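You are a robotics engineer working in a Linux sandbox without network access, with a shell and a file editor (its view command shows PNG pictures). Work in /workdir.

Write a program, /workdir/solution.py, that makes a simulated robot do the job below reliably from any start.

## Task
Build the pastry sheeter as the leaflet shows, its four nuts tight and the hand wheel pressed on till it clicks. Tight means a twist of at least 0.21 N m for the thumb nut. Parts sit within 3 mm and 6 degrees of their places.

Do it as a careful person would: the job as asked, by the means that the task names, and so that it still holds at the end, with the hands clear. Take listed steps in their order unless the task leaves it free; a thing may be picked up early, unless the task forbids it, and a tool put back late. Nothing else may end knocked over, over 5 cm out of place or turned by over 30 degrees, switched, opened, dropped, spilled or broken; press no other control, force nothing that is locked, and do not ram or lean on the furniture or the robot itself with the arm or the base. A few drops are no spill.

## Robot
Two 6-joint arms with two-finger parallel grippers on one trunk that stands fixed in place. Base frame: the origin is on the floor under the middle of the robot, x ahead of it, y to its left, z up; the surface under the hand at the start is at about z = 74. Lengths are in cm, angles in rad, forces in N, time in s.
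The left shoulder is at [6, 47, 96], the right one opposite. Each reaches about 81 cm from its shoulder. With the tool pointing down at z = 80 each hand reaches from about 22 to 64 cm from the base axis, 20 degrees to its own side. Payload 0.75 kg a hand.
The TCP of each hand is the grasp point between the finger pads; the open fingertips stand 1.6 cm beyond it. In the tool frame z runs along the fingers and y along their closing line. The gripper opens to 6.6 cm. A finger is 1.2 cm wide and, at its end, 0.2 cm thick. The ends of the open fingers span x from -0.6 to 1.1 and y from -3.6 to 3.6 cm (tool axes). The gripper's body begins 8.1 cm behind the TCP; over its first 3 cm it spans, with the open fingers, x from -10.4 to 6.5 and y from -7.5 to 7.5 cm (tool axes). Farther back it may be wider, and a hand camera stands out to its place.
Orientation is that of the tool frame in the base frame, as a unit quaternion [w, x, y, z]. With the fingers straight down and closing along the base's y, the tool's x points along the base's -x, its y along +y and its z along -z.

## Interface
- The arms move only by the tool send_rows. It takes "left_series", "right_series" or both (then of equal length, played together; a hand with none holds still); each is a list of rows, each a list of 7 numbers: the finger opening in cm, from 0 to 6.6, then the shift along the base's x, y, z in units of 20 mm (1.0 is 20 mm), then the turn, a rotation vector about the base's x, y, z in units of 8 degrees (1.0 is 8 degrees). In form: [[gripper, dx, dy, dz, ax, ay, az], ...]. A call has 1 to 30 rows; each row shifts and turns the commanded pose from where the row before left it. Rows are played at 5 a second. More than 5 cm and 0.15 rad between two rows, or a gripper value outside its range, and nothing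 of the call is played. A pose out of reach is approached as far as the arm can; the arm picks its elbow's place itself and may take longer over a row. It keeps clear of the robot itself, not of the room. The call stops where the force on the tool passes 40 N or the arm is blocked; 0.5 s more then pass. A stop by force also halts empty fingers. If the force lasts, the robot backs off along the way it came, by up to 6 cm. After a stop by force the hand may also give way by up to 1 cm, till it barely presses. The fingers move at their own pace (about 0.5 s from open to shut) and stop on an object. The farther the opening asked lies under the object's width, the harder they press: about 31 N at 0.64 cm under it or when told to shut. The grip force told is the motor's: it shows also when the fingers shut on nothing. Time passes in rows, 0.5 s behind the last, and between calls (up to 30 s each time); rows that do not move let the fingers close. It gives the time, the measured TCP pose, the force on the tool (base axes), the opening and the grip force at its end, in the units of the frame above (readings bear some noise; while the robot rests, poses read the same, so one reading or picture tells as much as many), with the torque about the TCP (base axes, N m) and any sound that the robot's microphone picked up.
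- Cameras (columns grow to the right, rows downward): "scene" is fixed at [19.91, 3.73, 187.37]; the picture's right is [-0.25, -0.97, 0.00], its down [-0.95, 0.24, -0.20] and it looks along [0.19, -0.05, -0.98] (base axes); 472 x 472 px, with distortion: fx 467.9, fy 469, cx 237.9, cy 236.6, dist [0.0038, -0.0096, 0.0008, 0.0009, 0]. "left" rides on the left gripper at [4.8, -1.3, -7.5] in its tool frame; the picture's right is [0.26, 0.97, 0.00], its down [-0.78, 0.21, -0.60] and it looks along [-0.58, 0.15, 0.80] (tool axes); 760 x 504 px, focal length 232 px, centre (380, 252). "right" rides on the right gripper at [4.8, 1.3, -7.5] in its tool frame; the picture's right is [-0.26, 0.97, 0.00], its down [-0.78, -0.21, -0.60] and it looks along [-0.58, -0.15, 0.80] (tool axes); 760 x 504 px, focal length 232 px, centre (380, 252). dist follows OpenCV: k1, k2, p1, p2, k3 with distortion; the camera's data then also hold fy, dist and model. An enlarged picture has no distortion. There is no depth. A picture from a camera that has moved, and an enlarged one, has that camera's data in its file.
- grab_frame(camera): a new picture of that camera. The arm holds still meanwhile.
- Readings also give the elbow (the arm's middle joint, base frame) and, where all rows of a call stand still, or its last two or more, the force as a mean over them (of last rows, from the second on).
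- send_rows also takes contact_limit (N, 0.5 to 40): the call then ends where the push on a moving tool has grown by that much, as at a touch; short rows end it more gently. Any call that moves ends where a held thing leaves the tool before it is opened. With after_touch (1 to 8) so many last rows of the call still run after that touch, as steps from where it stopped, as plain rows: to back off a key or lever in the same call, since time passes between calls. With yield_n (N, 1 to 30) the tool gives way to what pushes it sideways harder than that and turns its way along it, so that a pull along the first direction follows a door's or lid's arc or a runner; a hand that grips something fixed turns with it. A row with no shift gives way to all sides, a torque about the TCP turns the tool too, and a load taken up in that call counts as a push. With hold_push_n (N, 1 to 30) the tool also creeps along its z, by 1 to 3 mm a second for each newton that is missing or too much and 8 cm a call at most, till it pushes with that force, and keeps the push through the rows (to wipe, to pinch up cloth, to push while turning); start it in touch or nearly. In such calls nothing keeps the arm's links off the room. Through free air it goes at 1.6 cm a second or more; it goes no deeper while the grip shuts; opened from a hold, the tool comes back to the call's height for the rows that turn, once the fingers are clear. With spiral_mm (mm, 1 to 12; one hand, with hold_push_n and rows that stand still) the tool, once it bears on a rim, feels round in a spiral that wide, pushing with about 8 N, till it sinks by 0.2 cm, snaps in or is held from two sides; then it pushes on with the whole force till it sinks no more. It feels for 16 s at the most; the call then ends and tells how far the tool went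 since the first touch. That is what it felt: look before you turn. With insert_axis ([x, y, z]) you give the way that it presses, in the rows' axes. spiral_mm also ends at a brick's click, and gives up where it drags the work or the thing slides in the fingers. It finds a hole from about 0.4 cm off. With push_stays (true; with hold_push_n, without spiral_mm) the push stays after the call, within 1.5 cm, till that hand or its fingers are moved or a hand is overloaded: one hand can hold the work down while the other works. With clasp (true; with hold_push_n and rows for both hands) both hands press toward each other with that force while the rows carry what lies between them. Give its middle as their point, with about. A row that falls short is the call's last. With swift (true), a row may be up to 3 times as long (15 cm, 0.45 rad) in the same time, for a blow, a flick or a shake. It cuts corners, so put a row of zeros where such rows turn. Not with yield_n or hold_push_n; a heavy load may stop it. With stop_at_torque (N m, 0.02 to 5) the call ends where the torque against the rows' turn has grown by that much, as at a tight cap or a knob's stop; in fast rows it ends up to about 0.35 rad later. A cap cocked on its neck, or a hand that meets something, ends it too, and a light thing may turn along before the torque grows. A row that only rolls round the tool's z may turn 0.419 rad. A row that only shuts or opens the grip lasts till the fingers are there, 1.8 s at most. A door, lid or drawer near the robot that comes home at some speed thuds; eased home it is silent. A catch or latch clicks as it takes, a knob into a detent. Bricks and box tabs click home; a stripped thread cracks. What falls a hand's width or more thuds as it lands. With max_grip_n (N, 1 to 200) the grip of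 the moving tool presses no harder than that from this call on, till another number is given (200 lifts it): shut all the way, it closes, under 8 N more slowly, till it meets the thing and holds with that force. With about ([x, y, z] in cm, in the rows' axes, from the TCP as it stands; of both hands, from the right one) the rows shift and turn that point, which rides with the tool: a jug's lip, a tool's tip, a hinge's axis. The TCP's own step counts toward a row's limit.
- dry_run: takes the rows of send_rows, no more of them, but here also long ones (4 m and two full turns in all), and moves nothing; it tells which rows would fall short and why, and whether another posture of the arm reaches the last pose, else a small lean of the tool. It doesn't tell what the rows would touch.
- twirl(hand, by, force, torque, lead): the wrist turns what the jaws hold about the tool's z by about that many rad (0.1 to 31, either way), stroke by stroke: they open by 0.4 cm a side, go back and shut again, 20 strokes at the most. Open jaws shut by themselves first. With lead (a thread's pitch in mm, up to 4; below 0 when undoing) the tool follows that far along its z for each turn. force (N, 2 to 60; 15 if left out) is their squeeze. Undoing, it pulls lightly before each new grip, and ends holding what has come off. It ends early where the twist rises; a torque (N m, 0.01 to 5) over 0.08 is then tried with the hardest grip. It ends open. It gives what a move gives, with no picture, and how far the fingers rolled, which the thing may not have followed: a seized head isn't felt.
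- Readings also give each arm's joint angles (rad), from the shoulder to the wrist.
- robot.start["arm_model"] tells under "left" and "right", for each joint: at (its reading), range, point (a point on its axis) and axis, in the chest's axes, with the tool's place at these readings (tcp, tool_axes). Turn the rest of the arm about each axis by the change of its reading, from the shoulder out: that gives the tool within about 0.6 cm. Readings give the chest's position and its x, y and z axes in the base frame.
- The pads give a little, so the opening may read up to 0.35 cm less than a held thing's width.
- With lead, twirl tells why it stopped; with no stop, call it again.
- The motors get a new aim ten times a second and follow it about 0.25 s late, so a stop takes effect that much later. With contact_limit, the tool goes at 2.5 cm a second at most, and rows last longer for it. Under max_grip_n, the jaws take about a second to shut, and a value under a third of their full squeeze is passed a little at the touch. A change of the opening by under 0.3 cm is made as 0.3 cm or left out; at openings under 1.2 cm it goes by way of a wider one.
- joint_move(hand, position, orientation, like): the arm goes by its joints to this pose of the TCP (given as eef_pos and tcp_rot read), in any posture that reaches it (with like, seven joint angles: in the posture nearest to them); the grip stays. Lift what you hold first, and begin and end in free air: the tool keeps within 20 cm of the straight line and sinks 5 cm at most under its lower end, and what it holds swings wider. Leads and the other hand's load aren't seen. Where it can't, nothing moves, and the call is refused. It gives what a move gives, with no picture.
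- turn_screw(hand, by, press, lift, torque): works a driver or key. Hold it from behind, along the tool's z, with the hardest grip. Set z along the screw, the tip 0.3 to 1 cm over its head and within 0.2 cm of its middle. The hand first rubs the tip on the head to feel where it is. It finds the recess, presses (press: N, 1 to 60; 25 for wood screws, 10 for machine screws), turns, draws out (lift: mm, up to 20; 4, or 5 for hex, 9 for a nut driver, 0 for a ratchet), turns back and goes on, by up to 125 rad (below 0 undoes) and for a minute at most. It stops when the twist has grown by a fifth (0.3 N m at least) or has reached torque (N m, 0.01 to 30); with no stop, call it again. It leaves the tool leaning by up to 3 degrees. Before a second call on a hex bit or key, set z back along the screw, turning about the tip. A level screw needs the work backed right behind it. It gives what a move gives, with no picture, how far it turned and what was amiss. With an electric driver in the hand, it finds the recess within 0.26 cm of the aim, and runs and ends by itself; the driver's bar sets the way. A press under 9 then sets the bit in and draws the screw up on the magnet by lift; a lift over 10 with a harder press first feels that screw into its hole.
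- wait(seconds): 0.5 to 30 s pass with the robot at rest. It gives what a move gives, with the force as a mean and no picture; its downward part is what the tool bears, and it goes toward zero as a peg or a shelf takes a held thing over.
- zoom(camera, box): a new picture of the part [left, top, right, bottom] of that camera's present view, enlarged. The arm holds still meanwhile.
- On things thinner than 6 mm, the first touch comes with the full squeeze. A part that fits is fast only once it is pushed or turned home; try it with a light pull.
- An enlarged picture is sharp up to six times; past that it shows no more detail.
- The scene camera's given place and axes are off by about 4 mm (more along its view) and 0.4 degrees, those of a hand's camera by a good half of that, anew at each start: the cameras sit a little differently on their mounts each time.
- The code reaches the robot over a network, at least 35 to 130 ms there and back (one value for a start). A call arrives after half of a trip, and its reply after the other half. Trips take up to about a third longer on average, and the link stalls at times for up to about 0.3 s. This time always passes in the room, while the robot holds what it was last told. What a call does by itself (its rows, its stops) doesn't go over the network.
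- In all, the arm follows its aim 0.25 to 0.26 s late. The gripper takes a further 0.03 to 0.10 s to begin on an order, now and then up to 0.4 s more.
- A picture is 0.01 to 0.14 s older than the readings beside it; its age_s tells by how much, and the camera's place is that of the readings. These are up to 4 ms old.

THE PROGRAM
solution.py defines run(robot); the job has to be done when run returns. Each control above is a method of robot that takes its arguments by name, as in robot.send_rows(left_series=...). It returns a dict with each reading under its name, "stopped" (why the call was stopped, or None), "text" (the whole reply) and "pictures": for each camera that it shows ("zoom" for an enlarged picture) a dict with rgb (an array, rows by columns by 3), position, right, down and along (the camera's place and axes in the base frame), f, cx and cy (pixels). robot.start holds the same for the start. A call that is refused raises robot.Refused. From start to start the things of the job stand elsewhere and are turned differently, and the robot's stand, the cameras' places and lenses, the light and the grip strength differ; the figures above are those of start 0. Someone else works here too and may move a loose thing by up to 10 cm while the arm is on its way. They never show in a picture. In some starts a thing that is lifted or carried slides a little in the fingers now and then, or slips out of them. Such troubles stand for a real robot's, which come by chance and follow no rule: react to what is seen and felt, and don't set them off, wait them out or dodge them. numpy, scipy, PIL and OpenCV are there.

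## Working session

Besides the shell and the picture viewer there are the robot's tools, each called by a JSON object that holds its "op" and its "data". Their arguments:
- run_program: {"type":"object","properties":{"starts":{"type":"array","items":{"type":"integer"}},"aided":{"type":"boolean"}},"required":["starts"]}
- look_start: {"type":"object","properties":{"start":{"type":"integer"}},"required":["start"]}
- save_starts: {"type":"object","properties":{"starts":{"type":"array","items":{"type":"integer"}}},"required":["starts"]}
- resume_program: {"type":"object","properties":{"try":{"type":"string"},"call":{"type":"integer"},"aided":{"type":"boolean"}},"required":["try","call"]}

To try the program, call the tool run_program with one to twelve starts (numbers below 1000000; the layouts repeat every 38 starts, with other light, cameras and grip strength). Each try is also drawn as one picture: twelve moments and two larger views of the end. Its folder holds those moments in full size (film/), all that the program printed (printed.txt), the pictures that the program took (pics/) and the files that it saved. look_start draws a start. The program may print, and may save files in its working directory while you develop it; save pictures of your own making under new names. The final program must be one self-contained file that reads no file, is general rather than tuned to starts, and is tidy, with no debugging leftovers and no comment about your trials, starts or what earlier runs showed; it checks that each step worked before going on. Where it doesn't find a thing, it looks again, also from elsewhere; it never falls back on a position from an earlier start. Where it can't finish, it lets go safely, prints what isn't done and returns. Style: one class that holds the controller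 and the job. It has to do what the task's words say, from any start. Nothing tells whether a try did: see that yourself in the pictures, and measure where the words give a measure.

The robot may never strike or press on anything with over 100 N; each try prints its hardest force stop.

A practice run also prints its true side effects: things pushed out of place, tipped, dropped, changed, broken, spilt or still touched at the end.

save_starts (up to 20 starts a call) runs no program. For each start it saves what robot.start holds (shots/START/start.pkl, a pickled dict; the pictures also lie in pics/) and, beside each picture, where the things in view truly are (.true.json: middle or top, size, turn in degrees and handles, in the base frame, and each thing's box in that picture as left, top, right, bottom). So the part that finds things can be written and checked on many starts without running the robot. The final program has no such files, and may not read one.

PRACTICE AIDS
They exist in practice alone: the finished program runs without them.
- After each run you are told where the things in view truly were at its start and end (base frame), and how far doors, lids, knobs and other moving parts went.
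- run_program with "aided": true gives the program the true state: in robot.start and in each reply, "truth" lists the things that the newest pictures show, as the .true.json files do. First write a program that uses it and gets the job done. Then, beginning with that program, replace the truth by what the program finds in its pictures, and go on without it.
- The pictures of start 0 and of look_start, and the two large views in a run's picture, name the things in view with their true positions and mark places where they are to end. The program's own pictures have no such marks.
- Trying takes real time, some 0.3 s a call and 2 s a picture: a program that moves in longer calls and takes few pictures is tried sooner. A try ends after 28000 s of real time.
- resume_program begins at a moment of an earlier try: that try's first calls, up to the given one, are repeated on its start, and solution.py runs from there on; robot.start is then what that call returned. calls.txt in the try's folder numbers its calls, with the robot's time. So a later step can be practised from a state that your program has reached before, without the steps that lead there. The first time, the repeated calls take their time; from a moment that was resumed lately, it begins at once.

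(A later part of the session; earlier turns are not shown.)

```bash
cd /workdir && cat src/h_job.py
```

```text
    # ------------------------------------------------------------ handling a part

    def make_room(self, hand):
        """Park the other hand, and this one too if its commanded pose is no longer known."""
        for other in self.hands:
            if (other is not hand or hand.adrift) and not other.part:
                self.park(other)

    def lose(self, part, why):
        """Forget a part that is not where it should be."""
        self.misses.append((part.kind.name, part.pose[:2, 3]))
        if part.relays or not part.unsure:
            self.lost[part.kind.name] = part.pose[:2, 3]
        self.forget(part)
        raise RuntimeError(f"the {part.kind.name} {why}")

    def sight(self, hand, part, span):
        """Measure a part that rests, or that the other hand holds, from close by."""
        view, shape = self.close_view(hand, part, span + 0.7), part.kind.shape
        if self.holder(part):
            found = locate(view, shape, part.pose[None], span, doubt(2, 0.4))
            if found.score < part.kind.sure - 0.08:
                raise RuntimeError(f"the {part.kind.name} is not to be seen in the other hand")
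        else:
            headings = (0,) if span < 2 or part.kind is NUT and abs(part.pose[2, 2]) > 0.9 else part.kind.headings
            found = locate(view, shape, poses_round(part.pose, headings), span, ANYHOW if part.stray else LEVEL)
            if span > 2 and (part.unsure or part.stray and found.score < part.kind.sure + 0.05):
                middle, found.score = carry(part.pose, shape.bounds[:1, :3])[0], found.score + 0.04
                other = self.make_out(view, part.kind, middle, 3.0, [part], [found] * part.unsure)
                if other.score > max(found.score, part.kind.sure + 0.05):
                    found, part.stray = other, True
            if found.score < part.kind.sure - (0 if span > 2 else 0.06):
                self.lose(part, "is not where it was")
        if span >= 1 and part.stray:
            found.pose = tell_apart(view, part.kind, found)
        part.pose = min(found.pose @ part.kind.alike, key=lambda pose: apart(pose, part.pose)[1])
        part.unsure, part.doubt = False, 0.0

    def grips(self, hand, grasp):
        return max(grasp.width - 0.6 if grasp.square is None else 0, 0.5) < self.width(hand) < grasp.width + 0.6

    def feel(self, hand):
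        """Measure how the part lies in the fingers."""
        part, grasp = hand.part, hand.grasp
        if not self.grips(hand, grasp):
            raise RuntimeError(f"the {part.kind.name} is not in the fingers")
        part.pose = self.held_pose(hand)
        holds = inverse(np.array([grasp.pose] + [grasp.square] * (grasp.square is not None)))
        for span, tilts, margin in ((0.9, [0, -7, 7], 0.04), (2.5, range(-35, 36, 7), 0), (2.5, range(-98, 99, 7), -0.06)):
            poses = self.tool(hand) @ shift(*PAD) @ turn(1, tilts)[:, None] @ shift(*-PAD) @ holds
            corners = carry(poses, part.kind.shape.corners).reshape(-1, 3)
            view = self.aimed_at(self.hand_view(hand, corners, span + 0.3), part)
            prior = doubt((0.8, 6, 0.8), (0.6, 0.1, 0.6), view.tool) if grasp.square is None else doubt(10, 0.6)
            found = locate(view, part.kind.shape, poses.reshape(-1, 4, 4), span, prior, view.tool[:3, ::2].T)
            if found.score > part.kind.sure + margin:
                hand.grasp = Record(**{**vars(grasp), "pose": inverse(found.pose) @ view.tool, "cost": 0.0})
                part.pose = found.pose
                return
        raise RuntimeError(f"the {part.kind.name} lies oddly in the fingers")

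    def grasp_cost(self, hand, part, grasp):
        return approach(hand, grasp, site(part.kind, part.pose[None], self.world(), TAKING)).cost

    def pick(self, hand, part, pose, grasp):
        """Take a part from where it rests, or from the other hand; pose is the one that the grasp refers to.

        If the part lies otherwise than was thought, it is left for a new choice of grasp.
        """
        part.pose, giver = pose, self.holder(part)
        way = -(pose @ grasp.pose)[:3, 2] if giver else UP
        self.make_room(hand)
        self.set_jaws(hand, spread_for(grasp, 1.2))
        self.travel(hand, lifted(pose @ grasp.pose, 5.0, way))
        hand.way_out, cost = way, self.grasp_cost(hand, part, grasp)
        self.sight(hand, part, 1.0 if giver else 3.0)
        changes = np.r_[apart(pose, part.pose), self.grasp_cost(hand, part, grasp) - cost]
        if not giver and (self.claim_seat(part) or (changes > (1.5, 8, 20)).any()):
            return
        if apart(pose, part.pose)[1] > 90:
            giver.grasp.pose, giver.grasp.final = inverse(part.pose) @ self.tool(giver), False
            raise RuntimeError(f"the {part.kind.name} is the other way round")
        self.slide(hand, lifted(part.pose @ grasp.pose, 2.6, way), learn=True)
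        self.sight(hand, part, 0.6)
        tool = part.pose @ grasp.pose
        self.settle(hand, lifted(tool, 2.0, way), 0.12, way)
        self.slide(hand, lifted(tool, 0.5, way))
        if apart(self.tool(hand), tool)[0] > 1.1:
            raise RuntimeError(f"the fingers do not get round the {part.kind.name}")
        self.settle(hand, tool, 0.1, way)
        if grasp.sink:
            self.slide(hand, lifted(tool, -grasp.sink))
        self.set_jaws(hand, 0.0)
        if not self.grips(hand, grasp):
            self.set_jaws(hand, spread_for(grasp, 1.2))
            if not giver:
                self.lose(part, "was not between the fingers")
            raise RuntimeError(f"the fingers missed the {part.kind.name}")
        hand.part, hand.grasp = part, Record(**{**vars(grasp), "pose": inverse(part.pose) @ self.tool(hand)})
        hand.way_out = UP
        if giver:
            self.let_go(giver, -self.tool(giver)[:3, 2], 5.0, 1.2)
        else:
            self.lift(hand)
        self.feel(hand)

    def lift(self, hand):
        """Raise the part that has just been gripped.  What the arm cannot raise from there is left lying."""
        start, moment = self.tool(hand), moments(self.joints(hand), hand.part.kind.mass)[0]
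        self.slide(hand, lifted(start, 3.0), 1.5)
        if self.height_over(hand, start) < 1.0 and moment > SAFE_MOMENT - 1:
            hand.strength = moment - 1
            self.slide(hand, start)
            self.let_go(hand, UP, 4.0, 1.2)
            raise RuntimeError(f"the {hand.side} arm is too weak at this reach")

    def let_go(self, hand, way, rise, slack):
        tool, grasp = self.tool(hand), hand.grasp
        hand.part = hand.grasp = None
        self.set_jaws(hand, spread_for(grasp, slack))
        self.slide(hand, lifted(tool, rise, way), 1.5)

    def set_down(self, hand, spot, measure=True):
        """Put the held part on the table."""
        self.make_room(hand)
        part, pose = hand.part, spot.pose
        self.travel(hand, lifted(pose @ hand.grasp.pose, 3.0))
        if measure:
            self.feel(hand)
        tool = lifted(pose @ hand.grasp.pose, max(spot.fall - 0.3, 0))
        self.slide(hand, lifted(tool, 0.6), learn=measure)
        self.slide(hand, lifted(tool, 0.05))
        part.pose, part.unsure = pose, not (measure and hand.grasp.final)
        part.stray = part.unsure or pose[2, 2] < 0.9
        part.relays += 1
        self.let_go(hand, UP, max(4.0, carry(pose, part.kind.shape.corners)[:, 2].max() + 3 - tool[2, 3]), 0.6)

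    def put_away(self, hand, measure=True):
        """Put the held part on the table, as upright as its grasp allows."""
        way = approach(hand, hand.grasp, self.resting_site(hand.part))
        if way.pose is None:
            raise RuntimeError(f"the {hand.part.kind.name} cannot be put down")
        self.set_down(hand, way, measure)

    def nudge(self, part):
        """Push a part that cannot be gripped where it lies with the fingertips."""
        push = self.plan_nudge(part)
        if push is None:
            self.lose(part, "is out of reach")
        hand = push.hand
        self.make_room(hand)
        self.set_jaws(hand, 0.0)
        self.travel(hand, lifted(push.tool, 3.0))
        self.settle(hand, lifted(push.tool, 2.0), 0.2)
        self.slide(hand, lifted(push.tool, 0.5))
        self.settle(hand, push.tool, 0.1)
        self.slide(hand, lifted(push.tool, push.touch + push.distance, push.way), 0.5)
        part.pose, part.relays = lifted(part.pose, push.distance, push.way), part.relays + 1
        part.stray, part.unsure, part.doubt = True, True, 3.0
        self.slide(hand, lifted(self.tool(hand), 4.0, UP - 0.15 * push.way))

    def hand_over(self, hand, meeting):
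        self.make_room(hand)
        self.travel(hand, meeting.pose @ hand.grasp.pose)
        self.feel(hand)
        hand.part.relays += 1
        self.pick(meeting.taker, hand.part, hand.part.pose @ meeting.turn, meeting.take)

    # ------------------------------------------------------------ mounting a part

    def line_up(self, hand, seat):
        """Bring the held part to just before its seat; returns the tool's pose for the part seated, and the fall."""
        self.make_room(hand)
        place = seat_site(seat, self.base, self.world())
        way = approach(hand, hand.grasp, place)
        if way.pose is None:
            raise RuntimeError(f"the {seat.kind.name} cannot be brought to its seat")
        local = inverse(self.base) @ way.pose
        self.travel(hand, lifted(way.pose @ hand.grasp.pose @ shift(0, way.aside, 0), seat.entry + 1.5, place.way))
        hand.way_out = place.way
        for _ in range(3):
            base = self.sight_base(hand, 0.3, doubt((0.05, 0.05, 0.06), 0.025))
            if base.score < 0.2 and base.seen > 100:
                self.knocked = True
                raise RuntimeError("the base is not where it was")
            self.feel(hand)
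            tool = (base.pose if base.seen > 50 else self.base) @ local @ hand.grasp.pose
            error = step_between(self.tool(hand), tool)
            self.slide(hand, lifted(tool, seat.entry + 0.8, place.way), learn=True)
            if length(np.cross(error[3:], place.way)) < 0.4 and length(error[:3]) < 0.04:
                break
        self.settle(hand, lifted(tool, seat.entry + 0.25, place.way), way=place.way)
        return tool, way.fall

    def height_over(self, hand, tool):
        return (self.tool(hand) - tool)[:3, 3] @ hand.way_out

    def lower(self, hand, tool, seat, end):
        """Move the held part along its pins to a height over its seat, feeling for the holes where it bears.

        A part that had to be felt in, or that is small enough to give way in the fingers, is then looked at.
        """
        part, seated, searches = hand.part, tool @ inverse(hand.grasp.pose), 0
        while self.height_over(hand, tool) > end + 0.2:
            height = self.height_over(hand, tool)
            goal = max(height - (0.9 if height > seat.entry - 2 else 2.5), end - 0.1)
            self.slide(hand, lifted(tool, goal), 0.6)
            if self.height_over(hand, tool) > goal + 0.3:
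                if self.height_over(hand, tool) < min(end + 0.8, seat.fall + 0.3):
                    break
                if searches == 3:
                    raise RuntimeError(f"the {part.kind.name} does not go on")
                self.seek(hand, UP)
                searches += 1
        if searches or part.kind is NUT:
            self.feel(hand)
            miss = step_between(seated, part.pose)
            if length(miss[3:5]) > (0.25 if part.kind is NUT else 0.45) or miss[5] > max(seat.entry - 0.25, 0.35):
                raise RuntimeError(f"the {part.kind.name} has missed its pins")

    def insert(self, hand, seat):
        """Lower the held part over its pins, and let go.  If it slips out just there, it may still be seated."""
        part, pose = hand.part, self.base @ seat.pose
        try:
            tool, fall = self.line_up(hand, seat)
            self.lower(hand, tool, seat, fall)
            if seat.kind is LONG_ROLLER:
                self.settle(hand, lifted(tool, fall))
        except RuntimeError:
            if self.width(hand) > 0.5 or length((self.held_pose(hand) - pose)[:2, 3]) > 0.7:
                raise
        rise = max(4.0, seat.entry + 1 + (pose - self.held_pose(hand))[2, 3])
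        part.pose, part.seat = pose, seat
        self.let_go(hand, UP, rise, 0.6)
        self.check_seated(hand, part)

    def clicked(self):
        return re.search(r"heard:.*(snap|click)", self.reading["text"])

    def press_on(self, hand, seat):
        """Push the held wheel onto the axle until it clicks, and try it with a light pull."""
        tool, _ = self.line_up(hand, seat)
        wheel, way = hand.part, hand.way_out
        self.slide(hand, lifted(tool, seat.entry - 0.3, way), 0.6)
        for force in (10, 20, 26, 30, 30):
            self.seek(hand, way, force if self.height_over(hand, tool) < seat.entry - 0.6 else 10)
            if not self.clicked() and self.height_over(hand, tool) < 0.7:
                self.thrust(hand, -min(force + 10, 35) * way)
            if self.clicked():
                break
            if length(np.cross(step_between(tool, self.tool(hand))[3:], way)) > 0.8:
                raise RuntimeError("the hand wheel has missed the axle")
        else:
            raise RuntimeError("the hand wheel does not click")
        self.slide(hand, lifted(self.tool(hand), np.clip(-self.height_over(hand, tool), 0.1, 0.3), way))
        self.feel(hand)
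        wheel.seat, wheel.fast = seat, True
        self.let_go(hand, -self.tool(hand)[:3, 2], 4.0, 0.6)

    def claim_seat(self, part):
        """Count a loose part as mounted if it lies on a seat."""
        for seat in self.open_seats(part.kind):
            if self.is_on(seat, part.pose):
                part.pose, part.seat = self.base @ seat.pose, seat
        return part.seat

    def check_seated(self, hand, part):
        """A part that is not seen to lie on its seat counts as loose again.  Black shows but faintly on the base."""
        seat, shape = part.seat, part.kind.shape
        poses = lifted(part.pose, np.arange(0, seat.entry + 0.5, 0.5))
        found = Record(score=-1.0)
        for afar in (False, True):
            if afar:
                self.look_from_above(hand, part.pose[:3, 3], 3 * shape.bounds[0, 3] + 8)
            view = self.aimed_at(self.hand_view(hand, carry(poses[[0, -1]], shape.corners).reshape(-1, 3)), part)
            found = best_fit([found, self.fit_on(view, seat), locate(view, shape, poses, 0.3, doubt(3, 0.4))])
            if found.score >= part.kind.sure:
                break
        if found.score < part.kind.sure - 0.18 * (part.kind is BLACK and self.is_on(seat, found.pose)):
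            self.lose(part, "is not to be seen on its seat")
        if not self.is_on(seat, found.pose, 0.4):
            part.pose, part.seat, part.stray, part.doubt = found.pose, None, True, 3.0 * (found.score < 0.65)

    def coax(self, part, seat):
        """Set the fingertips on a part that has caught just over its seat, and draw it towards its lower end."""
        rest, top = self.base @ seat.pose, part.kind.shape.corners[:16, 2].max()
        spot = frame(rest[:3, :3], part.pose[:3, 3] + top * UP)
        place = site(NUT, spot[None], self.world(without=[part]), (0.0,))
        touches = grasps([(x, 0, 0.7) for x in (-1.6, 1.6)], 1.4, leans=range(-30, 31, 10))
        way = least(next(ways(hand, touches, [place]), None) for hand in self.hands)
        if way is None:
            self.lose(part, "is out of reach")
        hand, tool = way.hand, spot @ way.grasp.pose
        self.make_room(hand)
        self.set_jaws(hand, way.grasp.width)
        self.travel(hand, lifted(tool, 2.0))
        self.settle(hand, lifted(tool, 1.0), 0.15)
        self.slide(hand, lifted(tool, -0.7), 0.6)
        self.slide(hand, lifted(lifted(tool, -0.7), -1.8 * np.sign(part.pose[2, 0]), part.pose[:3, 0]), 0.4)
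        self.slide(hand, lifted(tool, seat.entry + 1), 1.5)
        part.pose, part.seat = rest, seat
        self.check_seated(hand, part)

    def mount(self, seat):
        """Bring a part to its seat, by way of another grasp if need be."""
        for _ in range(14):
            held = [hand.part for hand in self.hands if hand.part]
            if not (held or self.part_on(seat)):
                self.search(seat.kind)
            if self.part_on(seat):
                return
            parts = [part for part in self.loose() if part.kind is seat.kind]
            parts = held or [part for part in parts if part.stray] or parts
            plan = self.plan(parts, seat) if parts[0].kind is seat.kind else None
            if plan is None and not held and parts[0].relays < 5:
                plan = least(self.picks(parts[0], self.world(), 1, self.resting_site(parts[0])))
            if plan is None and held:
                self.put_away(self.holder(held[0]))
            elif plan is None and length((parts[0].pose - self.base @ seat.pose)[:2, 3]) < 1.5:
                self.coax(parts[0], seat)
            elif plan is None:
                self.nudge(parts[0])
            elif not held:
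                self.pick(plan.hand, plan.part, plan.pose, plan.grasp)
            elif plan.meeting and plan.meeting.taker:
                self.hand_over(plan.hand, plan.meeting)
            elif plan.meeting:
                self.set_down(plan.hand, plan.meeting)
            elif seat.kind is WHEEL:
                self.press_on(plan.hand, seat)
            else:
                self.insert(plan.hand, seat)
        raise RuntimeError(f"the {seat.kind.name} does not get to its place")

    def fetch_ahead(self):
        """Bring nearer the parts that the growing machine would put out of reach."""
        for part in self.loose():
            seat = [seat for seat in SEATS if seat.kind is part.kind][-1]
            later = machine_before(seat, self.base)
            if part.kind.stand or self.pick_cost(part, later) <= self.pick_cost(part, self.world()) + 4:
                continue
            for _ in range(4):
                plan = self.plan([part], seat, ahead=True)
                if plan and self.holder(part):
                    self.set_down(plan.hand, plan.meeting)
                    break
                if plan:
                    self.pick(plan.hand, part, plan.pose, plan.grasp)
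            if self.holder(part):
                self.put_away(self.holder(part))

    # ------------------------------------------------------------ tightening a nut

    def thread_left(self, hand, nut):
        """Measure a nut on its post; returns how far it has still to go."""
        foot = self.base @ lifted(nut.seat.pose, -THREAD_LENGTH)
        found = locate(self.close_view(hand, nut), NUT.shape, lifted(foot, np.arange(0, 1.5, 0.3)), 0.3,
                       doubt((3, 3, 20), (0.1, 0.1, 1)))
        if found.score < 0.3:
            self.lose(nut, "is not on its post")
        nut.pose = shift(*found.pose[:2, 3], max(found.pose[2, 3], foot[2, 3]))
        return nut.pose[2, 3] - foot[2, 3]

    def swing(self, stroke, nut, start, end):
        """Move the hand about the nut's axis between two angles of a stroke, following the thread."""
        angles = np.linspace(start, end, int(abs(end - start) / 0.28) + 2)[1:]
        tools = nut.pose @ spin(2, -angles) @ stroke.grasp
        tools[:, 2, 3] -= PITCH * angles / (2 * np.pi)
        self.follow(stroke.hand, self.posture(stroke.hand, tools))

    def screw(self, stroke, nut, twists, step):
        """Turn the gripped nut through a stroke, noting the twists, until it is tight or the fingers slip on it.

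        Returns the angle and the highest twist that was reached, over the wrist's own friction.
        """
        hand, angle, peak = stroke.hand, 0.0, 0.0
        while angle < stroke.arc and peak < TIGHT:
            idle = np.clip(np.median(twists[:20]), 0.02, 0.12)
            goal = min(angle + (0.1 if max(twists[-3:]) > idle + 0.12 else step), stroke.arc)
            self.swing(stroke, nut, angle, goal)
            angle, tool = goal, self.tool(hand)
            twists.append(tool[:3, 2] @ self.reading[hand.side + "_wrist_torque"] / tool[2, 2])
            peak = max(peak, np.mean(twists[-stroke.samples:]) - idle)
            if length((tool @ inverse(stroke.grasp) - nut.pose)[:2, 3]) > 0.4:
                break
        return angle, peak

    def tighten(self, nut):
        """Run a nut down its thread, stroke by stroke, until it is tight."""
        foot = shift(*nut.pose[:2, 3], TABLE + THREAD_FOOT)
        nut.pose, twists = lifted(foot, THREAD_LENGTH), [0.08]
        world = self.world(without=[nut])
        stroke = max((best_stroke(hand, foot, world) for hand in self.hands), key=lambda stroke: stroke.worth)
        if not stroke.worth:
            raise RuntimeError("no hand can turn the nut")
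        hand, near_misses = stroke.hand, 0
        self.make_room(hand)
        self.set_jaws(hand, NUT_OPENING)
        self.travel(hand, lifted(nut.pose @ stroke.grasp, 3.0))
        left = self.thread_left(hand, nut)
        self.settle(hand, lifted(nut.pose @ stroke.grasp, 1.8), 0.15)
        for _ in range(int(70 / stroke.arc)):
            self.settle(hand, nut.pose @ stroke.grasp, 0.12)
            self.set_jaws(hand, 0.0, 32)
            angle, peak = self.screw(stroke, nut, twists, 1.1 if left > 0.36 else 0.4)
            self.set_jaws(hand, NUT_OPENING)
            left = self.thread_left(hand, nut)
            near_misses += peak > LEAST_TIGHT and left < 0.28
            if left < 0.28 and (peak >= TIGHT or near_misses >= 3):
                nut.fast = True
                self.slide(hand, lifted(self.tool(hand), 4.0), 1.5)
                return
            self.swing(stroke, nut, angle, 0.0)
        raise RuntimeError("a thumb nut does not get tight")

    # ------------------------------------------------------------ the job

    def recover(self):
        """Let go of what is stuck, draw the hands back, take stock of what they hold, and look at everything again."""
        for hand in self.hands:
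            if hand.part and (self.width(hand) < 0.5 or hand.stops > 2):
                self.lost[hand.part.kind.name] = self.held_pose(hand)[:2, 3]
                self.forget(hand.part)
                hand.part = hand.grasp = None
            if not (hand.part or hand.opening):
                self.set_jaws(hand, self.width(hand) + 1.2)
        for hand in sorted(self.hands, key=lambda hand: bool(hand.part)):
            if self.tool(hand)[2, 3] < 98:
                self.slide(hand, lifted(self.tool(hand), 4.0, hand.way_out))
            hand.way_out = UP
        for hand in self.hands:
            try:
                if hand.part:
                    self.feel(hand)
            except RuntimeError:
                self.put_away(hand, measure=False)
        if self.parts and not any(self.overtaxed(hand) for hand in self.hands):
            self.survey()

    def persist(self, step, *arguments):
        """Do a step, and try again after each trouble."""
        for attempt in range(12):
            try:
                if attempt:
                    self.recover()
                return step(*arguments)
            except (RuntimeError, ValueError, self.robot.Refused) as trouble:
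                reason = trouble
                print("Trouble:", reason)
        raise RuntimeError(reason)

    def part_on(self, seat):
        return next((part for part in self.parts if part.seat is seat), None)

    def done(self, seat):
        return self.part_on(seat) and (seat.kind is not NUT or self.part_on(seat).fast)

    def complete(self, seat):
        self.mount(seat)
        if not self.done(seat):
            self.tighten(self.part_on(seat))

    def get_ready(self):
        self.base, self.parts = None, []
        self.wake()
        self.find_base()
        self.calibrate()
        self.survey()
        self.map_scenery()

    def empty_hands(self):
        for hand in self.hands:
            if hand.part:
                self.put_away(hand, measure=False)

    def stand_back(self):
        self.empty_hands()
        for hand in self.hands:
            self.park(hand)

    def build(self):
        try:
            self.persist(self.get_ready)
            self.persist(self.fetch_ahead)
            for seat in SEATS:
                self.persist(self.complete, seat)
            print("The sheeter is built.")
        except (RuntimeError, LookupError) as trouble:
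            print(f"Giving up: {trouble}.  Not done:", ", ".join(s.kind.name for s in SEATS if not self.done(s)))
            with suppress(RuntimeError):
                self.recover()
        with suppress(RuntimeError):
            self.persist(self.stand_back)


def run(robot):
    Sheeter(robot).build()
```

```bash
cd /workdir && cat src/g_choosing.py && cat src/d_planning.py
```

```text
    # ------------------------------------------------------------ choosing

    def free_spots(self, part, stance):
        """Poses in which a kind of part would have room on the bare table."""
        free = self.bare.copy()
        for shape, pose in self.standing():
            free[footprint(shape, pose)] = False
        room = CELL * cv2.distanceTransform(np.pad(free, 1).astype(np.uint8), cv2.DIST_L2, 5)[1:-1, 1:-1]
        spots = np.array([shift(x, y, TABLE) for x, y in GROUND[::8, ::8][room[::8, ::8] > 1.5]]).reshape(-1, 4, 4)
        stances = stance @ part.alike[::len(part.alike) // 4 or 1] if abs(stance[2, 2]) < 0.5 else [stance]
        groups = (spots @ turn(2, heading) @ rest for rest, heading in product(stances, range(0, 360, 30)))
        return np.concatenate([poses[room[cell_of(carry(poses, filled(part.shape)))].min(1) > 0.7] for poses in groups])

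    def resting_site(self, part):
        """Some free places on the table for a part; the more central and the nearer to upright, the better."""
        hand, poses, costs = self.holder(part), [], []
        for stance in part.kind.stances[bool(part.kind.stand):]:
            spots, same = self.free_spots(part.kind, stance), stance @ part.kind.alike
            awkward = np.maximum(24 - length(spots[:, :2, 3] - self.base[:2, 3], axis=1), 0)
            awkward += strain(hand, spots @ hand.grasp.pose) if hand else 0
            for y in (-28, 0, 28):
                near = spots[np.argsort(length(spots[:, :2, 3] - (35, y), axis=1) + 2 * awkward)[:40]]
                poses += list(near)
                costs += list(np.abs(near[:, 1, 3]) / 10 + 15 * (1 - stance[2, 2]) - 10 * np.abs(same[:, 2, 0]).max())
        if not poses:
            raise RuntimeError(f"there is no room for the {part.kind.name}")
        return site(part.kind, np.array(poses), self.world(), LEAVING, fall=1.5, costs=np.array(costs))

    def picks(self, part, world, count, goal=None):
        """For each hand, the best few ways to take a part, or to go on holding it; with a goal, to leave it there."""
        holder = self.holder(part)
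        holds = [holder.grasp] if holder else part.kind.grasps + (part.kind.rescues if part.stray else [])
        places = [] if holder else [site(part.kind, part.pose @ part.kind.alike, world, TAKING)]
        on_pins = not holder and any(self.is_on(seat, part.pose, 0.8, seat.entry) for seat in self.open_seats(part.kind))
        if on_pins or goal and goal.final:
            holds = [grasp for grasp in holds if grasp.final]
        places += [goal] if goal else []
        return [way for hand in ([holder] if holder else self.hands)
                for way in islice(ways(hand, holds, places, part), count)]

    def plan(self, parts, seat, ahead=False):
        """The best way to bring one of the parts to its seat: a pick, and a meeting if one grasp will not do.

        With ahead, the seat's turn has not come, and the part is only to be laid ready for it.
        """
        goal = seat_site(seat, self.base, machine_before(seat, self.base) if ahead else self.world(without=parts))
        world = self.world()
        later = join(world, goal.world) if ahead else world
        best = least(way for part in parts * (not ahead) for way in self.picks(part, world, 1, goal))
        limit = best.cost - 1 - 2 * RELAY * best.part.relays if best else HOPELESS
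        if limit < RELAY:
            return best

        def relayed(pick, take):
            both = seat.kind, pick.hand, pick.grasp, take.hand, take.grasp, later
            meeting = meeting_on_table(*both, spots) if take.grasp.sink or not seat.kind.stand else None
            if not (meeting or ahead or take.grasp.sink or take.hand is pick.hand):
                meeting = meeting_in_air(*both)
            cost = pick.cost + RELAY + take.cost + (meeting.cost / 2 if meeting else HOPELESS)
            return Record(**{**vars(pick), "meeting": meeting, "cost": cost})

        holds = [grasp for grasp in seat.kind.grasps if grasp.final]
        count = None if seat.kind.stand else 40 if parts[0].stray else 20
        takes = [take for hand in self.hands for take in islice(ways(hand, holds, [goal]), count)]
        if not (takes or best or ahead):
            raise RuntimeError(f"no arm reaches the place of the {seat.kind.name}")
        stances = seat.kind.stances[bool(seat.kind.stand):][:None if parts[0].stray and seat.kind is not WHEEL else 1]
        spots = np.concatenate([self.free_spots(seat.kind, stance) for stance in stances])
        pairs = [(pick, take) for part in parts for pick in self.picks(part, world, count)
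                 for take in takes if pick.cost + RELAY + take.cost < limit]
        other = cheapest(pairs, [pick.cost + RELAY + take.cost for pick, take in pairs], relayed, 6)
        return other if other and other.cost < limit + 1 else best

    def pick_cost(self, part, world):
        return min((way.cost for way in self.picks(part, world, 1)), default=HOPELESS)

    def plan_nudge(self, part):
        """The best push that takes a part to a place where it can be gripped."""
        world, body = self.world(without=[part]), moved(part.kind.shape, part.pose)

        def pushes(way, distance):
            path = lifted(part.pose, np.arange(1, distance + 0.5), way)
            if (clearance(part.kind.shape, lifted(path, 0.4), world).min() > 0.1
                    and not self.scenery[cell_of(carry(path[-1], part.kind.shape.dots))].any()):
                push = least(best_push(hand, body, way, distance, world) for hand in self.hands)
                if push:
                    push.cost += self.pick_cost(Record(**{**vars(part), "pose": path[-1]}), world)
                    return push if push.cost < HOPELESS else None

        options = (least(pushes(way, distance) for way in turn(2, np.arange(0, 360, 30))[:, :3, 0])
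                   for distance in (4, 8, 12))
        return next(filter(None, options), None)


# ---------------------------------------------------------------- choosing grasps

HOPELESS, RELAY = 65.0, 5.0
TAKING, LEAVING, NUT_OPENING = (1.2,), (0.0, 0.6), 4.2
TIGHT, LEAST_TIGHT = 0.30, 0.23  # N m over the twist that the wrist shows when a nut runs free
BULK = np.array([(x, side * y, z) for side in (1, -1) for x, y, z in (
    (-2.8, 7.6, -7.4), (2.5, 7.6, -7.4), (6.4, 2.4, -6.9), (-10.5, 2.3, -9.4), (-11.4, 2.3, -12.3), (0, 3.5, -23.0))])


def strain(hand, tools, load=0.0, lifts=True):
    """What it costs an arm to hold its tool at the poses: stretch, load, joint limits, lean, and what is round it."""
    if tools.size > 200_000 and len(tools) > 1:
        return np.concatenate([strain(hand, half, load, lifts) for half in np.array_split(tools, 2)])
    joints, stretch = joints_for(hand.side, tools)
    joints = joints - hand.offsets
    room = np.minimum(joints - JOINT_LIMITS[0], JOINT_LIMITS[1] - joints).min(-1)
    bulk = carry(tools, BULK)
    x, _, z = np.moveaxis(bulk, -1, 0)
    beyond = (x - 0.25 * (z - TABLE)).max(-1) - np.maximum(hand.far_edge, tools[..., 0, 3] + 3)
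    lean, moment = np.degrees(np.arccos(np.clip(-tools[..., 2, 2], -1, 1))), moments(joints, load)[0]
    return (np.interp(stretch, (52, 56, 58.3, FULL_STRETCH, 59.4), (0, 0.5, 3, 10, 100))
            + np.interp(room, (-0.02, 0, 0.2), (100, 3, 0)) + np.interp(beyond, (0, 3, 5), (0, 10, 100))
            + np.interp(moment - SAFE_MOMENT, (-1, 5), (0, 6)) + lifts * np.interp(moment - hand.strength, (-1, 0), (0, 40))
            + np.interp((z - hand.floor[cell_of(bulk)]).min(-1), (0.5, 1, 2.5, 6), (100, 8, 2, 0)) + (lean / 35) ** 2
            + np.interp(off_the_robot(bulk).min(-1), (-0.1, 0, 1.5), (100, 2, 0)))


def vantages(hand, target):
    """Tool poses above everything from which a hand's camera sees a point, and the camera's distances from it."""
    towards = np.degrees(np.arctan2(*(target - SHOULDER[hand.side])[1::-1]))
    spots = np.array([shift(*target[:2], z) @ turn(2, towards + side) @ shift(-back, 0, 0) @ turn(2, -side)
                      for z, side, back in product((94, 99), (-50, 0, 50), (0, 7, 14, 21))])
    leans = turn(0, [-25, 0, 25])[:, None, None] @ turn(1, [0, -15, -30])[:, None] @ turn(2, np.arange(0, 360, 30))
    tools = (spots[:, None] @ leans.reshape(-1, 4, 4) @ FINGERS_DOWN).reshape(-1, 4, 4)
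    ray = carry(inverse(tools @ hand.mount), target[None])[:, 0]
    good = ((strain(hand, tools) < 3) & (joints_for(hand.side, tools)[1] < 57) & (np.abs(ray[:, 0]) < 0.6 * ray[:, 2])
            & (np.abs(ray[:, 1] + 0.2 * ray[:, 2]) < 0.3 * ray[:, 2]) & (carry(tools, BULK)[..., 2].min(1) > 94))
    return tools[good], length(ray[good], axis=1)


def crowding(gaps):
    return np.interp(gaps, (0.03, 0.15, 0.5, 1.0), (100, 3, 0.5, 0))


def spread_for(grasp, slack):
    return round(min(grasp.width + slack, WIDEST), 1)


def site(part, poses, world, slacks, entry=3.0, fall=0.0, way=UP, tilts=0.0, costs=0.0, final=False):
    """Where a part is taken or left: its poses there, their tilts and costs, and the fingers' slacks."""
    return Record(poses=poses, world=world, slacks=slacks, entry=entry, fall=fall, way=way, known={}, final=final,
                  tilts=tilts + np.zeros(len(poses)), costs=costs + tilts / 2, load=part.mass)


def seat_site(seat, base, world):
    return site(seat.kind, base @ seat.poses, world, LEAVING, seat.entry, seat.fall, base[:3, :3] @ seat.way,
                seat.tilts, final=True)


def machine_before(seat, base):
    """The machine as it will stand when a seat is to be filled."""
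    earlier = SEATS[:[other is seat for other in SEATS].index(True)]
    return join(moved(BASE.shape, base), *(moved(other.kind.shape, base @ other.pose) for other in earlier))


def site_strain(hand, grasp_poses, place):
    tools = place.poses @ grasp_poses[..., None, :, :]
    there, before = (strain(hand, lifted(tools, height, place.way), place.load, place.slacks is TAKING)
                     for height in (0, place.entry + 1))
    return np.maximum(there, before) + place.costs


def approach(hand, grasp, place):
    """The best way for a hand with a grasp to work at a site.

    It gives the part's pose, how early to let go, and how far aside the hand keeps until it is nearly there.
    """
    key = hand.side, grasp.pose.tobytes()

    def room(tools):
        return np.min([clearance(gripper(spread_for(grasp, slack)), tools, place.world, 1.3)
                       for slack in place.slacks], 0)

    if key not in place.known:
        best, costs = Record(cost=HOPELESS, pose=None, fall=0.0), site_strain(hand, grasp.pose, place)
        for k in np.argsort(costs)[:8 + len(costs) // 12]:
            if costs[k] >= best.cost:
                break
            low, high = np.maximum((0, place.fall), 0.045 * place.tilts[k])
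            tool, falls = place.poses[k] @ grasp.pose, np.linspace(low, high, int((high - low) / 0.3) + 1)[::-1]
            gaps = np.minimum.accumulate(room(lifted(tool, falls, place.way)))
            for aside in (0.0, 0.5, -0.5)[:3 if place.final else 1]:
                if costs[k] + crowding(gaps[0]) + 4 * abs(aside) < best.cost:
                    above = room(lifted(tool @ shift(0, aside, 0), [high + 1.5, high + 3.5], place.way)) - (0.15, 0.3)
                    totals = costs[k] + crowding(np.minimum(gaps, above.min())) + 1.5 * falls + 4 * abs(aside)
                    way = Record(cost=totals.min(), pose=place.poses[k], fall=falls[totals.argmin()], aside=aside)
                    best = least([best, way])
        place.known[key] = best
    return place.known[key]


def least(outcomes):
    return min(filter(None, outcomes), key=lambda outcome: outcome.cost, default=None)


def ranked(options, rough, exact):
    """The outcomes of the options from the cheapest up.  An exact cost is never under the rough one."""
    waiting = []
    for k in [*np.argsort(rough)[:np.sum(np.less(rough, HOPELESS))], None]:
        while waiting and waiting[0][0] < (HOPELESS if k is None else rough[k]):
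            yield heapq.heappop(waiting)[2]
        if k is not None:
            outcome = exact(*options[k])
            heapq.heappush(waiting, (outcome.cost, k, outcome))


def cheapest(options, rough, exact, patience=np.inf):
    """The best outcome that turns up before so many workable options have been tried; None if all are hopeless."""
    best, lowest = None, HOPELESS
    for k in np.argsort(rough):
        if rough[k] >= lowest or patience <= 0:
            break
        outcome = exact(*options[k])
        if outcome.cost < lowest:
            best, lowest = outcome, outcome.cost
        patience -= outcome.cost < HOPELESS
    return best


def ways(hand, holds, places, part=None):
    """The ways in which a hand can work at all the sites with one grasp, from the best on."""
    extra = np.array([grasp.cost for grasp in holds]) + (part.doubt if part else 0.0)
    poses = np.reshape([grasp.pose for grasp in holds], (-1, 4, 4))

    def exact(grasp, cost):
        for place in places:
            cost += approach(hand, grasp, place).cost if cost < HOPELESS else 0
        return Record(cost=cost, part=part, hand=hand, grasp=grasp, meeting=None,
                      pose=approach(hand, grasp, places[0]).pose if places else None)

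    rough = extra.copy()
    for place in places:
        hopeful = np.flatnonzero(rough < HOPELESS)
        for some in np.array_split(hopeful, 1 + len(hopeful) * len(place.poses) // 50_000):
            rough[some] += site_strain(hand, poses[some], place).min(1)
    return ranked(list(zip(holds, extra)), rough, exact)


def meeting_in_air(part, giver, give, taker, take, world):
    """A pose in which one hand can hold a part out for the other."""
    aloft = shift(0, 0, 200)
    holding = moved(gripper(spread_for(give, 1.2)), aloft @ give.pose)
    turns, gaps = part.alike, np.inf
    for coming, going in ((0, 0), (2.5, 0), (5, 0), (0, 2.5), (0, 5)):
        tools = lifted(aloft @ turns @ take.pose @ shift(0, 0, -coming), going, give.pose[:3, 2])
        gaps = np.minimum(gaps, clearance(gripper(spread_for(take, 1.2)), tools, holding, 2.0))
        turns, gaps = turns[gaps >= 1.0], gaps[gaps >= 1.0]
        if not len(turns):
            return None
    takes = turns @ take.pose
    tilts = np.array([pointing_down(give.pose[:3, 2] + tool[:3, 2]) for tool in takes])
    spots = np.array([shift(x, y, z) @ turn(2, yaw) for x, y, z, yaw in
                      product((30, 38), (-10, 0, 10), (86, 96), range(0, 360, 20))])
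    poses = spots[:, None] @ tilts
    costs = (strain(giver, poses @ give.pose, part.mass) + strain(taker, poses @ takes, part.mass) + 3 * (2.0 - gaps)
             + (poses[..., 2, 3] - 86) / 10)

    def exact(k, j):
        gap = min(clearance(shape, np.array([poses[k, j] @ local]), world)[0] for shape, local in (
            (part.shape, np.eye(4)), (gripper(WIDEST), give.pose), (gripper(WIDEST), takes[j])))
        return Record(cost=costs[k, j] + np.interp(gap, (1, 3), (100, 0)), pose=poses[k, j], taker=taker, take=take,
                      turn=turns[j])

    return cheapest(list(enumerate(costs.argmin(1))), costs.min(1), exact)


def meeting_on_table(part, giver, give, taker, take, world, poses):
    """A free spot at which one hand can set a part down for the other, or for itself."""
    alike = part.alike[part.alike[:, 2, 2] > 0.99][::2 if len(part.alike) > 4 else 1]
    for tools in (give.pose[None], alike @ take.pose):
        slopes = poses[:, 2] @ tools
        poses = poses[((np.abs(slopes[..., 1]) < 0.5) & (slopes[..., 2] < -0.45)).any(0)]
    poses = poses[(strain(giver, poses @ give.pose) < 12) & (length(poses[:, :3, 3] - SHOULDER[taker.side], axis=1) < 72)]
    risks = 6 * (poses[:, 2, 2] < 0.5) + np.maximum(poses[:, 0, 3] - 54, 0) / 2
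    costs = risks + strain(giver, poses @ give.pose) + strain(taker, poses[:, None] @ alike @ take.pose).min(1)

    def exact(k):
        way = approach(giver, give, site(part, poses[k, None], world, LEAVING, fall=0.9 * (part is BED)))
        onward = approach(taker, take, site(part, poses[k] @ alike, world, TAKING)).cost if way.pose is not None else 0
        return Record(cost=risks[k] + way.cost + onward, pose=poses[k], fall=way.fall, taker=None)

    some = np.argsort(costs)[:150]
    return cheapest(some[:, None], costs[some], exact, 6)


def best_push(hand, body, way, distance, world):
    """The best pose from which a hand's shut fingertips can push a body along the table."""
    middle, (bottom, top) = body.bounds[0, :3], np.percentile(body.dots[:, 2], (0, 100))
    level = max(bottom - 0.2, TABLE + min(0.4, (top - TABLE) / 4))
    backs = np.arange(0, 12, 0.2)
    edge = backs[depth_outside(middle - np.outer(backs, way), body.planes) < 0.1].max()
    headings = turn(2, np.arange(0, 360, 30))
    leans = headings[:, None, None] @ turn(1, [10, 20, 30, 38, 46])[:, None] @ headings @ FINGERS_DOWN
    tools = shift(*middle[:2], 0) @ leans.reshape(-1, 4, 4) @ shift(-0.25, 0, -1.6)
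    tools[:, 2, 3] += [level - fingertip_level(tool, 0.0) for tool in tools]
    leads = np.repeat([1.2, 2.2, 3.4], len(tools))
    tools = np.concatenate([lifted(tools, -edge - lead, way) for lead in np.unique(leads)])
    costs = np.maximum(strain(hand, lifted(tools, 3.0)), strain(hand, lifted(tools, distance + 1, way)))
    costs += strain(hand, tools) / 2 + leads + 40 * (hand.floor[cell_of(carry(tools, PAD[None])[:, 0])] - TABLE)
    costs += (top - bottom) * np.maximum(0.6 - tools[:, :3, 2] @ way, 0)

    def exact(tool, lead, cost):
        gaps = clearance(gripper(0.0), lifted(tool, np.arange(0, lead + 0.5, 0.25), way), body, 1.0, floor=0)
        touch = 0.25 * np.argmax(gaps < 0.1)
        path = np.r_[lifted(tool, [1.5, 3.0]), lifted(tool, np.linspace(0, touch + distance, 6), way)]
        gap = min(gaps[0], clearance(gripper(0.0), path, world, 1.0, floor=0).min()) if gaps[0] > 0.2 else 0
        cost += 2 * crowding(gap) + (top - bottom) * max(lead - touch - 0.8, 0)
        return Record(cost=cost, hand=hand, tool=tool, way=way, touch=touch, distance=distance)

    some = np.argsort(costs)[:400]
    return cheapest(list(zip(tools[some], leads[some], costs[some])), costs[some], exact, 5)


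def best_stroke(hand, nut, world):
    """The arc over which a hand can best turn a nut clockwise, leaning towards its shoulder if it has to.

    The more it leans, the more samples of the twist it takes to tell when the nut is tight.
    """
    best, angles = Record(worth=0.0), np.arange(0, -4 * np.pi, -0.1)
    for lean in (0, -10, 10, -20, 20, -30, 30):
        grasp = turn(1, lean) @ FINGERS_DOWN @ shift(0, 0, -1.1)
        grasp = lifted(grasp, 0.35 - fingertip_level(grasp, 2.7))
        tools = nut @ spin(2, angles) @ grasp
        costs = strain(hand, tools)
        good = (costs < 3.5) & (clearance(gripper(NUT_OPENING), tools, world, 1.0) > 0.15)
        for run in np.split(np.arange(len(angles)), np.flatnonzero(~good)):
            run = run[good[run]]
            worth = len(run) / (3 + costs[run].mean() + abs(lean) / 8) if len(run) > 4 else 0.0
            if worth > best.worth:
                best = Record(worth=worth, hand=hand, grasp=spin(2, angles[run[0]]) @ grasp, arc=0.1 * (len(run) - 1),
                              samples=1 + abs(lean) // 6)
    return best
```

```bash
cd /workdir && grep -v '^   ' runs/050_start3/log.txt | cut -c1-200 | head -70; cat dev/mock.py
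```

```text
54 m1 calib base [42.1   2.45] yaw -90.6 misfit [1.1 1.7 0.7 1.2 0.6 0.9 0.9 0.7 0.7 0.9] scene [ 0.2  -0.81]
64 m2 survey brpl(42,-28) dobe(46,31) dobe(55,31) shro(35,35) loro(27,35) hawh(52,-23) rebl(28,-28) rebl(26,-24) blbl(30,-15) blbl(64,-15) whbl(32,-37) whbl(27,-1) dogu(63,-26) dogu(60,5) thnu(24,10) 
64 m2 plan dough bed 0s cost 4.3 left +0.0/-20 
66 m2 plan dough bed 0s cost 4.3 left +0.0/-20 
68 m2 plan dough bed 2s cost 8.2 left +0.0/-20 
83 m2 plan dough bed 0s cost 1.2 left -0.0/-20 
94 m3 plan dough bed 0s cost 4.5 left +0.0/+0 
110 m3 plan dough bed 0s cost 0.3 left +0.0/+0 
123 m3 plan dough guide 1s cost 8.6 right +0.0/+10* 
136 m4 plan dough guide 0s cost 2.9 right +0.0/+10* 
147 m4 plan dough guide 1s cost 23.4 left +0.0/+35~ via [46. 40. 74.] table
154 m4 plan dough guide 1s None
Trouble: the dough guide is out of reach
154 m4 RECOVER [5.01, 6.03]
167 m4 survey dogu(60,5)r0
167 m4 plan dough guide 2s cost 23.4 left +0.0/+35~ via [46. 43. 74.] table
170 m5 plan dough guide 1s None
Trouble: the dough guide is out of reach
170 m5 RECOVER [5.01, 6.03]
183 m5 survey dogu(60,5)r0
183 m5 plan dough guide 2s cost 23.4 left +0.0/+35~ via [54. 46. 74.] table
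186 m5 plan dough guide 1s None
Trouble: the dough guide is out of reach
186 m5 RECOVER [5.01, 6.03]
200 m5 survey dogu(60,5)r0
200 m5 plan dough guide 2s cost 23.4 left +0.0/+35~ via [54. 46. 74.] table
203 m5 plan dough guide 1s None
Trouble: the dough guide is out of reach
203 m6 RECOVER [5.01, 6.03]
216 m6 survey dogu(60,5)r0
216 m6 plan dough guide 1s cost 23.4 left +0.0/+35~ via [47. 43. 74.] table
Trouble: the dough guide is not where it was
219 m6 RECOVER [5.01, 6.03]
232 m6 survey dogu(60,5)r0
232 m6 plan dough guide 2s cost 23.4 left +0.0/+35~ via [47. 43. 74.] table
Trouble: the dough guide is not where it was
235 m6 RECOVER [5.01, 6.03]
248 m6 survey dogu(60,5)r0
248 m7 plan dough guide 2s cost 23.4 left +0.0/+35~ via [54. 46. 74.] table
Trouble: the dough guide is not where it was
251 m7 RECOVER [5.01, 6.03]
264 m7 survey dogu(60,5)?2r0
264 m7 plan dough guide 1s cost 25.3 left +0.0/+35~ via [54. 46. 74.] table
Trouble: the dough guide is not where it was
267 m7 RECOVER [5.01, 6.03]
281 m7 survey dogu(60,5)?4r0
Trouble: stopped in row 9 (right hand): the force on the tool passed its limit at 40 N (the readings are from after the stop) (hand on the other arm); the commanded pose is now the measured one
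433 m14 RECOVER [5.01, 6.03]
447 m14 MACHINE sc 0.57 mm[-8.4  2.5 12.3] deg[0.6 0.9 1. ]
449 m14 MACHINE sc 0.54 mm[ 8.7 -2.5 -0.1] deg[ 0.1  0.2 -0.9]
461 m15 survey dogu(60,5)?4r0
Trouble: stopped in row 13 (left hand): the force on the tool passed its limit at 52 N (the readings are from after the stop) (hand on the other arm); the commanded pose is now the measured one
613 m22 RECOVER [5.01, 6.03]
627 m22 MACHINE sc 0.57 mm[-8.8  2.4 12.2] deg[0.6 0.9 0.9]
629 m22 MACHINE sc 0.59 mm[ 8.4 -2.5 -0.3] deg[ 0.2  0.1 -1. ]
641 m22 survey dogu(60,5)?4r0
Trouble: stopped in row 10 (right hand): the force on the tool passed its limit at 40 N (the readings are from after the stop) (hand on the other arm); the commanded pose is now the measured one
793 m29 RECOVER [5.01, 6.03]
807 m29 MACHINE sc 0.57 mm[-8.4  2.2 12.4] deg[0.6 0.9 1. ]
809 m29 MACHINE sc 0.56 mm[ 8.7 -2.  -0. ] deg[ 0.   0.1 -0.8]
821 m29 survey dogu(60,5)?4r0
Trouble: stopped in row 13 (left hand): the force on the tool passed its limit at 52 N (the readings are from after the stop) (hand on the other arm); the commanded pose is now the measured one
973 m36 FAILED seat dough guide RuntimeError(RuntimeError('stopped in row 13 (left hand): the force on the tool passed its limit at 52 N (the readings are from after the stop) (hand on the other arm);
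973 m36 plan black block 1s cost 5.0 right +0.0/-5 
Trouble: the fingers do not get round the black block
986 m36 RECOVER [5.01, 3.22]
999 m36 MACHINE sc 0.57 mm[-8.9  1.9 12.2] deg[0.6 0.9 0.8]
1001 m36 MACHINE sc 0.58 mm[ 8.5 -2.6 -0.1] deg[ 0.1  0.2 -1. ]
1013 m36 survey dogu(60,5)?4r0
1013 m36 plan black block 1s cost 5.0 right +0.0/-5 
from tplan import *
import job
job.joint_play=lambda *a:(np.zeros(6),np.zeros(6))
def nm(k): return k.name[:2]+k.name.split()[-1][:2]
def desc(g):
    z=g.pose[:3,2]; return '%+.1f/%+.0f%s'%(carry(g.pose,PAD[None])[0,0],np.degrees(np.arcsin(np.clip(z[0] if abs(z[1])<.05 else np.hypot(*z[:2]),-1,1))),('*' if abs(g.pose[0,1])>.7 else '')+('' if g.final else '~'))
class Mock(Sheeter):
    def joints(s,h): return h.aim.copy()
    def width(s,h): return h.grasp.width if h.part else h.opening
    def send(s,h,aims,**k):
        A=np.array(aims); d=joints_for(h.side,tool_at(h.side,A))[1]; s.dmax=max(s.dmax,d.max()); s.calls+=(len(A)+29)//30; s.rows+=len(A)
        if (A<JOINT_LIMITS[0]-.25).any() or (A>JOINT_LIMITS[1]+.12).any(): s.out.append('LIM%s'%np.flatnonzero(((A<JOINT_LIMITS[0]-.25)|(A>JOINT_LIMITS[1]+.12)).any(0)))
        h.aim=A[-1]
    def seek(s,h,way,force=6): s.reading={'text':'heard: snap'}
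    def grips(s,*a): return True
    def sight(s,h,part,span): part.unsure=False
    def feel(s,h):
        g=h.grasp
        if g.square is not None and SQUARE: h.grasp=Record(**{**vars(g),'pose':g.square})
        h.grasp.cost=0.0; h.part.pose=s.tool(h)@inverse(h.grasp.pose)
    def sight_base(s,*a): return Record(pose=s.base,score=1,seen=200)
    def check_seated(s,*a): pass
    def survey(s):
        for h in s.hands: s.park(h)
    def search(s,k): pass
    def lose(s,part,why): raise RuntimeError(why+" (%.0f,%.0f)"%tuple(part.pose[:2,3]))
    def take_command(s,*a): pass
    def pick(s,h,part,pose,g):
        s.out.append('%s%s%s'%('>A' if s.holder(part) else '',h.side[0],desc(g))); super().pick(h,part,pose,g)
    def set_down(s,h,spot,*a,**k): s.out.append('>T(%.0f,%.0f%s)'%(*spot.pose[:2,3],'' if spot.pose[2,2]>.9 else ' r%.0f'%np.degrees(np.arccos(spot.pose[2,2])))); super().set_down(h,spot,*a,**k)
    def nudge(s,part):
        a=part.pose[:2,3]; super().nudge(part); s.out.append('NUDGE(%.0f,%.0f)+(%.0f,%.0f)'%(*a,*(part.pose[:2,3]-a))); part.doubt=0.0; s.cost=max(s.cost,40)
    def line_up(s,h,seat):
        t,f=super().line_up(h,seat); z=(t@inverse(h.grasp.pose))[:3,2]@(s.base@seat.pose)[:3,2]
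        if z<.999 and (seat.kind is BED or seat.kind is GUIDE): s.out.append('tilt%.0f'%np.degrees(np.arccos(z)))
        return t,f
    def plan(s,*a,**k):
        p=super().plan(*a,**k)
        if p: s.cost=max(s.cost,p.cost); VERB and s.out.append('[%.0f]'%p.cost)
        return p
    def tighten(s,nut):
        foot=shift(*nut.pose[:2,3],TABLE+THREAD_FOOT); world=join(*(moved(sh,T) for sh,T in s.standing() if T is not nut.pose))
        st=max((best_stroke(h,foot,world) for h in s.hands),key=lambda x:x.worth)
        if not st.worth: raise RuntimeError('no stroke')
        lean=np.degrees(np.arccos(-st.grasp[2,2]))
        if lean>15 or st.arc<1: s.out.append('STROKE%.0f/%.1f'%(lean,st.arc)); s.cost=max(s.cost,15)
        nut.fast=True
SQUARE=True; import os; VERB=os.environ.get('VERB')
def make(n):
    S=load(n%100); rng=np.random.default_rng(n); S.__class__=Mock
    for h in S.hands:
        h.offsets=np.radians(rng.normal(size=6)*(.4,.4,.4,2.3,2.3,2.3))*(n>=100); h.aim=S.posture(h,S.parking(h))
    for p in S.parts: p.fast=False; p.relays=0; p.stray=False
    small=[p for p in S.parts if p.kind.stand is None and p.kind is not BRIDGE]
    kinds=[k for k in (NUT,WHEEL,GUIDE,BLACK,RED,WHITE) for _ in range(k.count-sum(p.kind is k for p in S.parts))]
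    if n>=100:
        for i in rng.choice(len(small),4,replace=False): S.forget(small[i]); kinds.append(small[i].kind)
    for k in kinds:
        P=S.free_spots(k,np.eye(4)); d=np.min([length((P[:,:3,3]-x)[:,:2],axis=1) for x in SHOULDER.values()],0)
        P=P[(d<69)&(P[:,0,3]>25)&(P[:,1,3]<S.base[1,3]+20)&(P[:,1,3]>S.base[1,3]-45)]
        S.parts.append(Record(kind=k,pose=P[rng.integers(len(P))]@turn(2,rng.uniform(-5,5)),seat=None,doubt=0.0,unsure=False,stray=False,fast=False,relays=0))
    S.calls=S.rows=0; return S
def step(S,name,f,*a):
    S.out=[]; S.cost=0; S.dmax=0; t=time.time(); ok=True
    try: f(*a)
    except RuntimeError as e:
        S.out.append('FAIL '+str(e)[:40]); ok=False
        for h in S.hands: h.part=h.grasp=None; h.aim=S.posture(h,S.parking(h))
    t=time.time()-t
    if not ok or '@' in name or S.cost>SHOW or S.dmax>59.3 or t>15 or any(x.startswith('LIM') for x in S.out): S.lines.append('%s c%.0f %s%s%s'%(name,S.cost,' '.join(S.out[:9]+S.out[9:][-1:]),' d%.1f'%S.dmax if S.dmax>58.9 else '',' %.0fs'%t if t>8 else ''))
    return ok
import os
FALL=float(os.environ.get('FALL',0)); SHOW=float(os.environ.get('SHOW',18))
def simulate(n):
    rng=np.random.default_rng(n+7); S=make(n); S.lines=[]; t0=time.time(); good=step(S,'ahead',S.fetch_ahead)
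    for i,seat in enumerate(SEATS):
        tag=''
        if FALL and rng.random()<FALL:
            p=next(p for p in S.loose() if p.kind is seat.kind); St=p.kind.stances[len(p.kind.stances)>1:]; st=St[rng.integers(len(St))]
            o=p.pose[:2,3]; S.forget(p); P=S.free_spots(p.kind,st); S.parts.append(p); P=P[np.argsort(length(P[:,:2,3]-o-rng.normal(size=2)*4,axis=1))[:60]]
            p.pose=P[rng.integers(len(P))]; p.stray=p.unsure=True
            if p.kind is WHEEL: p.pose=resting_poses(WHEEL,p.pose[:3,3],0,height_map(sketch()))[30+rng.integers(30)]
            tag='@r%.0f(%.0f,%.0f)'%(np.degrees(np.arccos(st[2,2])),*p.pose[:2,3])
        if not step(S,'%d%s'%(i,nm(seat.kind))+tag,S.complete,seat):
            good=False; p=S.part_on(seat) or next(p for p in S.parts if p.kind is seat.kind and not p.seat); p.seat=seat; p.pose=S.base@seat.pose
    import resource; return '%d %s %.0fs %dM (%.0f,%.0f)%.0f: %s'%(n,'ok' if good else 'BAD',time.time()-t0,resource.getrusage(0).ru_maxrss//1024,*S.base[:2,3],np.degrees(np.arctan2(*S.base[1::-1,0])),' | '.join(S.lines))
if __name__=='__main__':
    from multiprocessing import Pool
    cv2.setNumThreads(1)
    ns=[n for a in sys.argv[1:] for n in (range(int(a.split('-')[0]),int(a.split('-')[-1])+1))]
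    with Pool(int(os.environ.get("NP",2))) as P:
        for l in P.imap(simulate,ns): print(l,flush=True)
```

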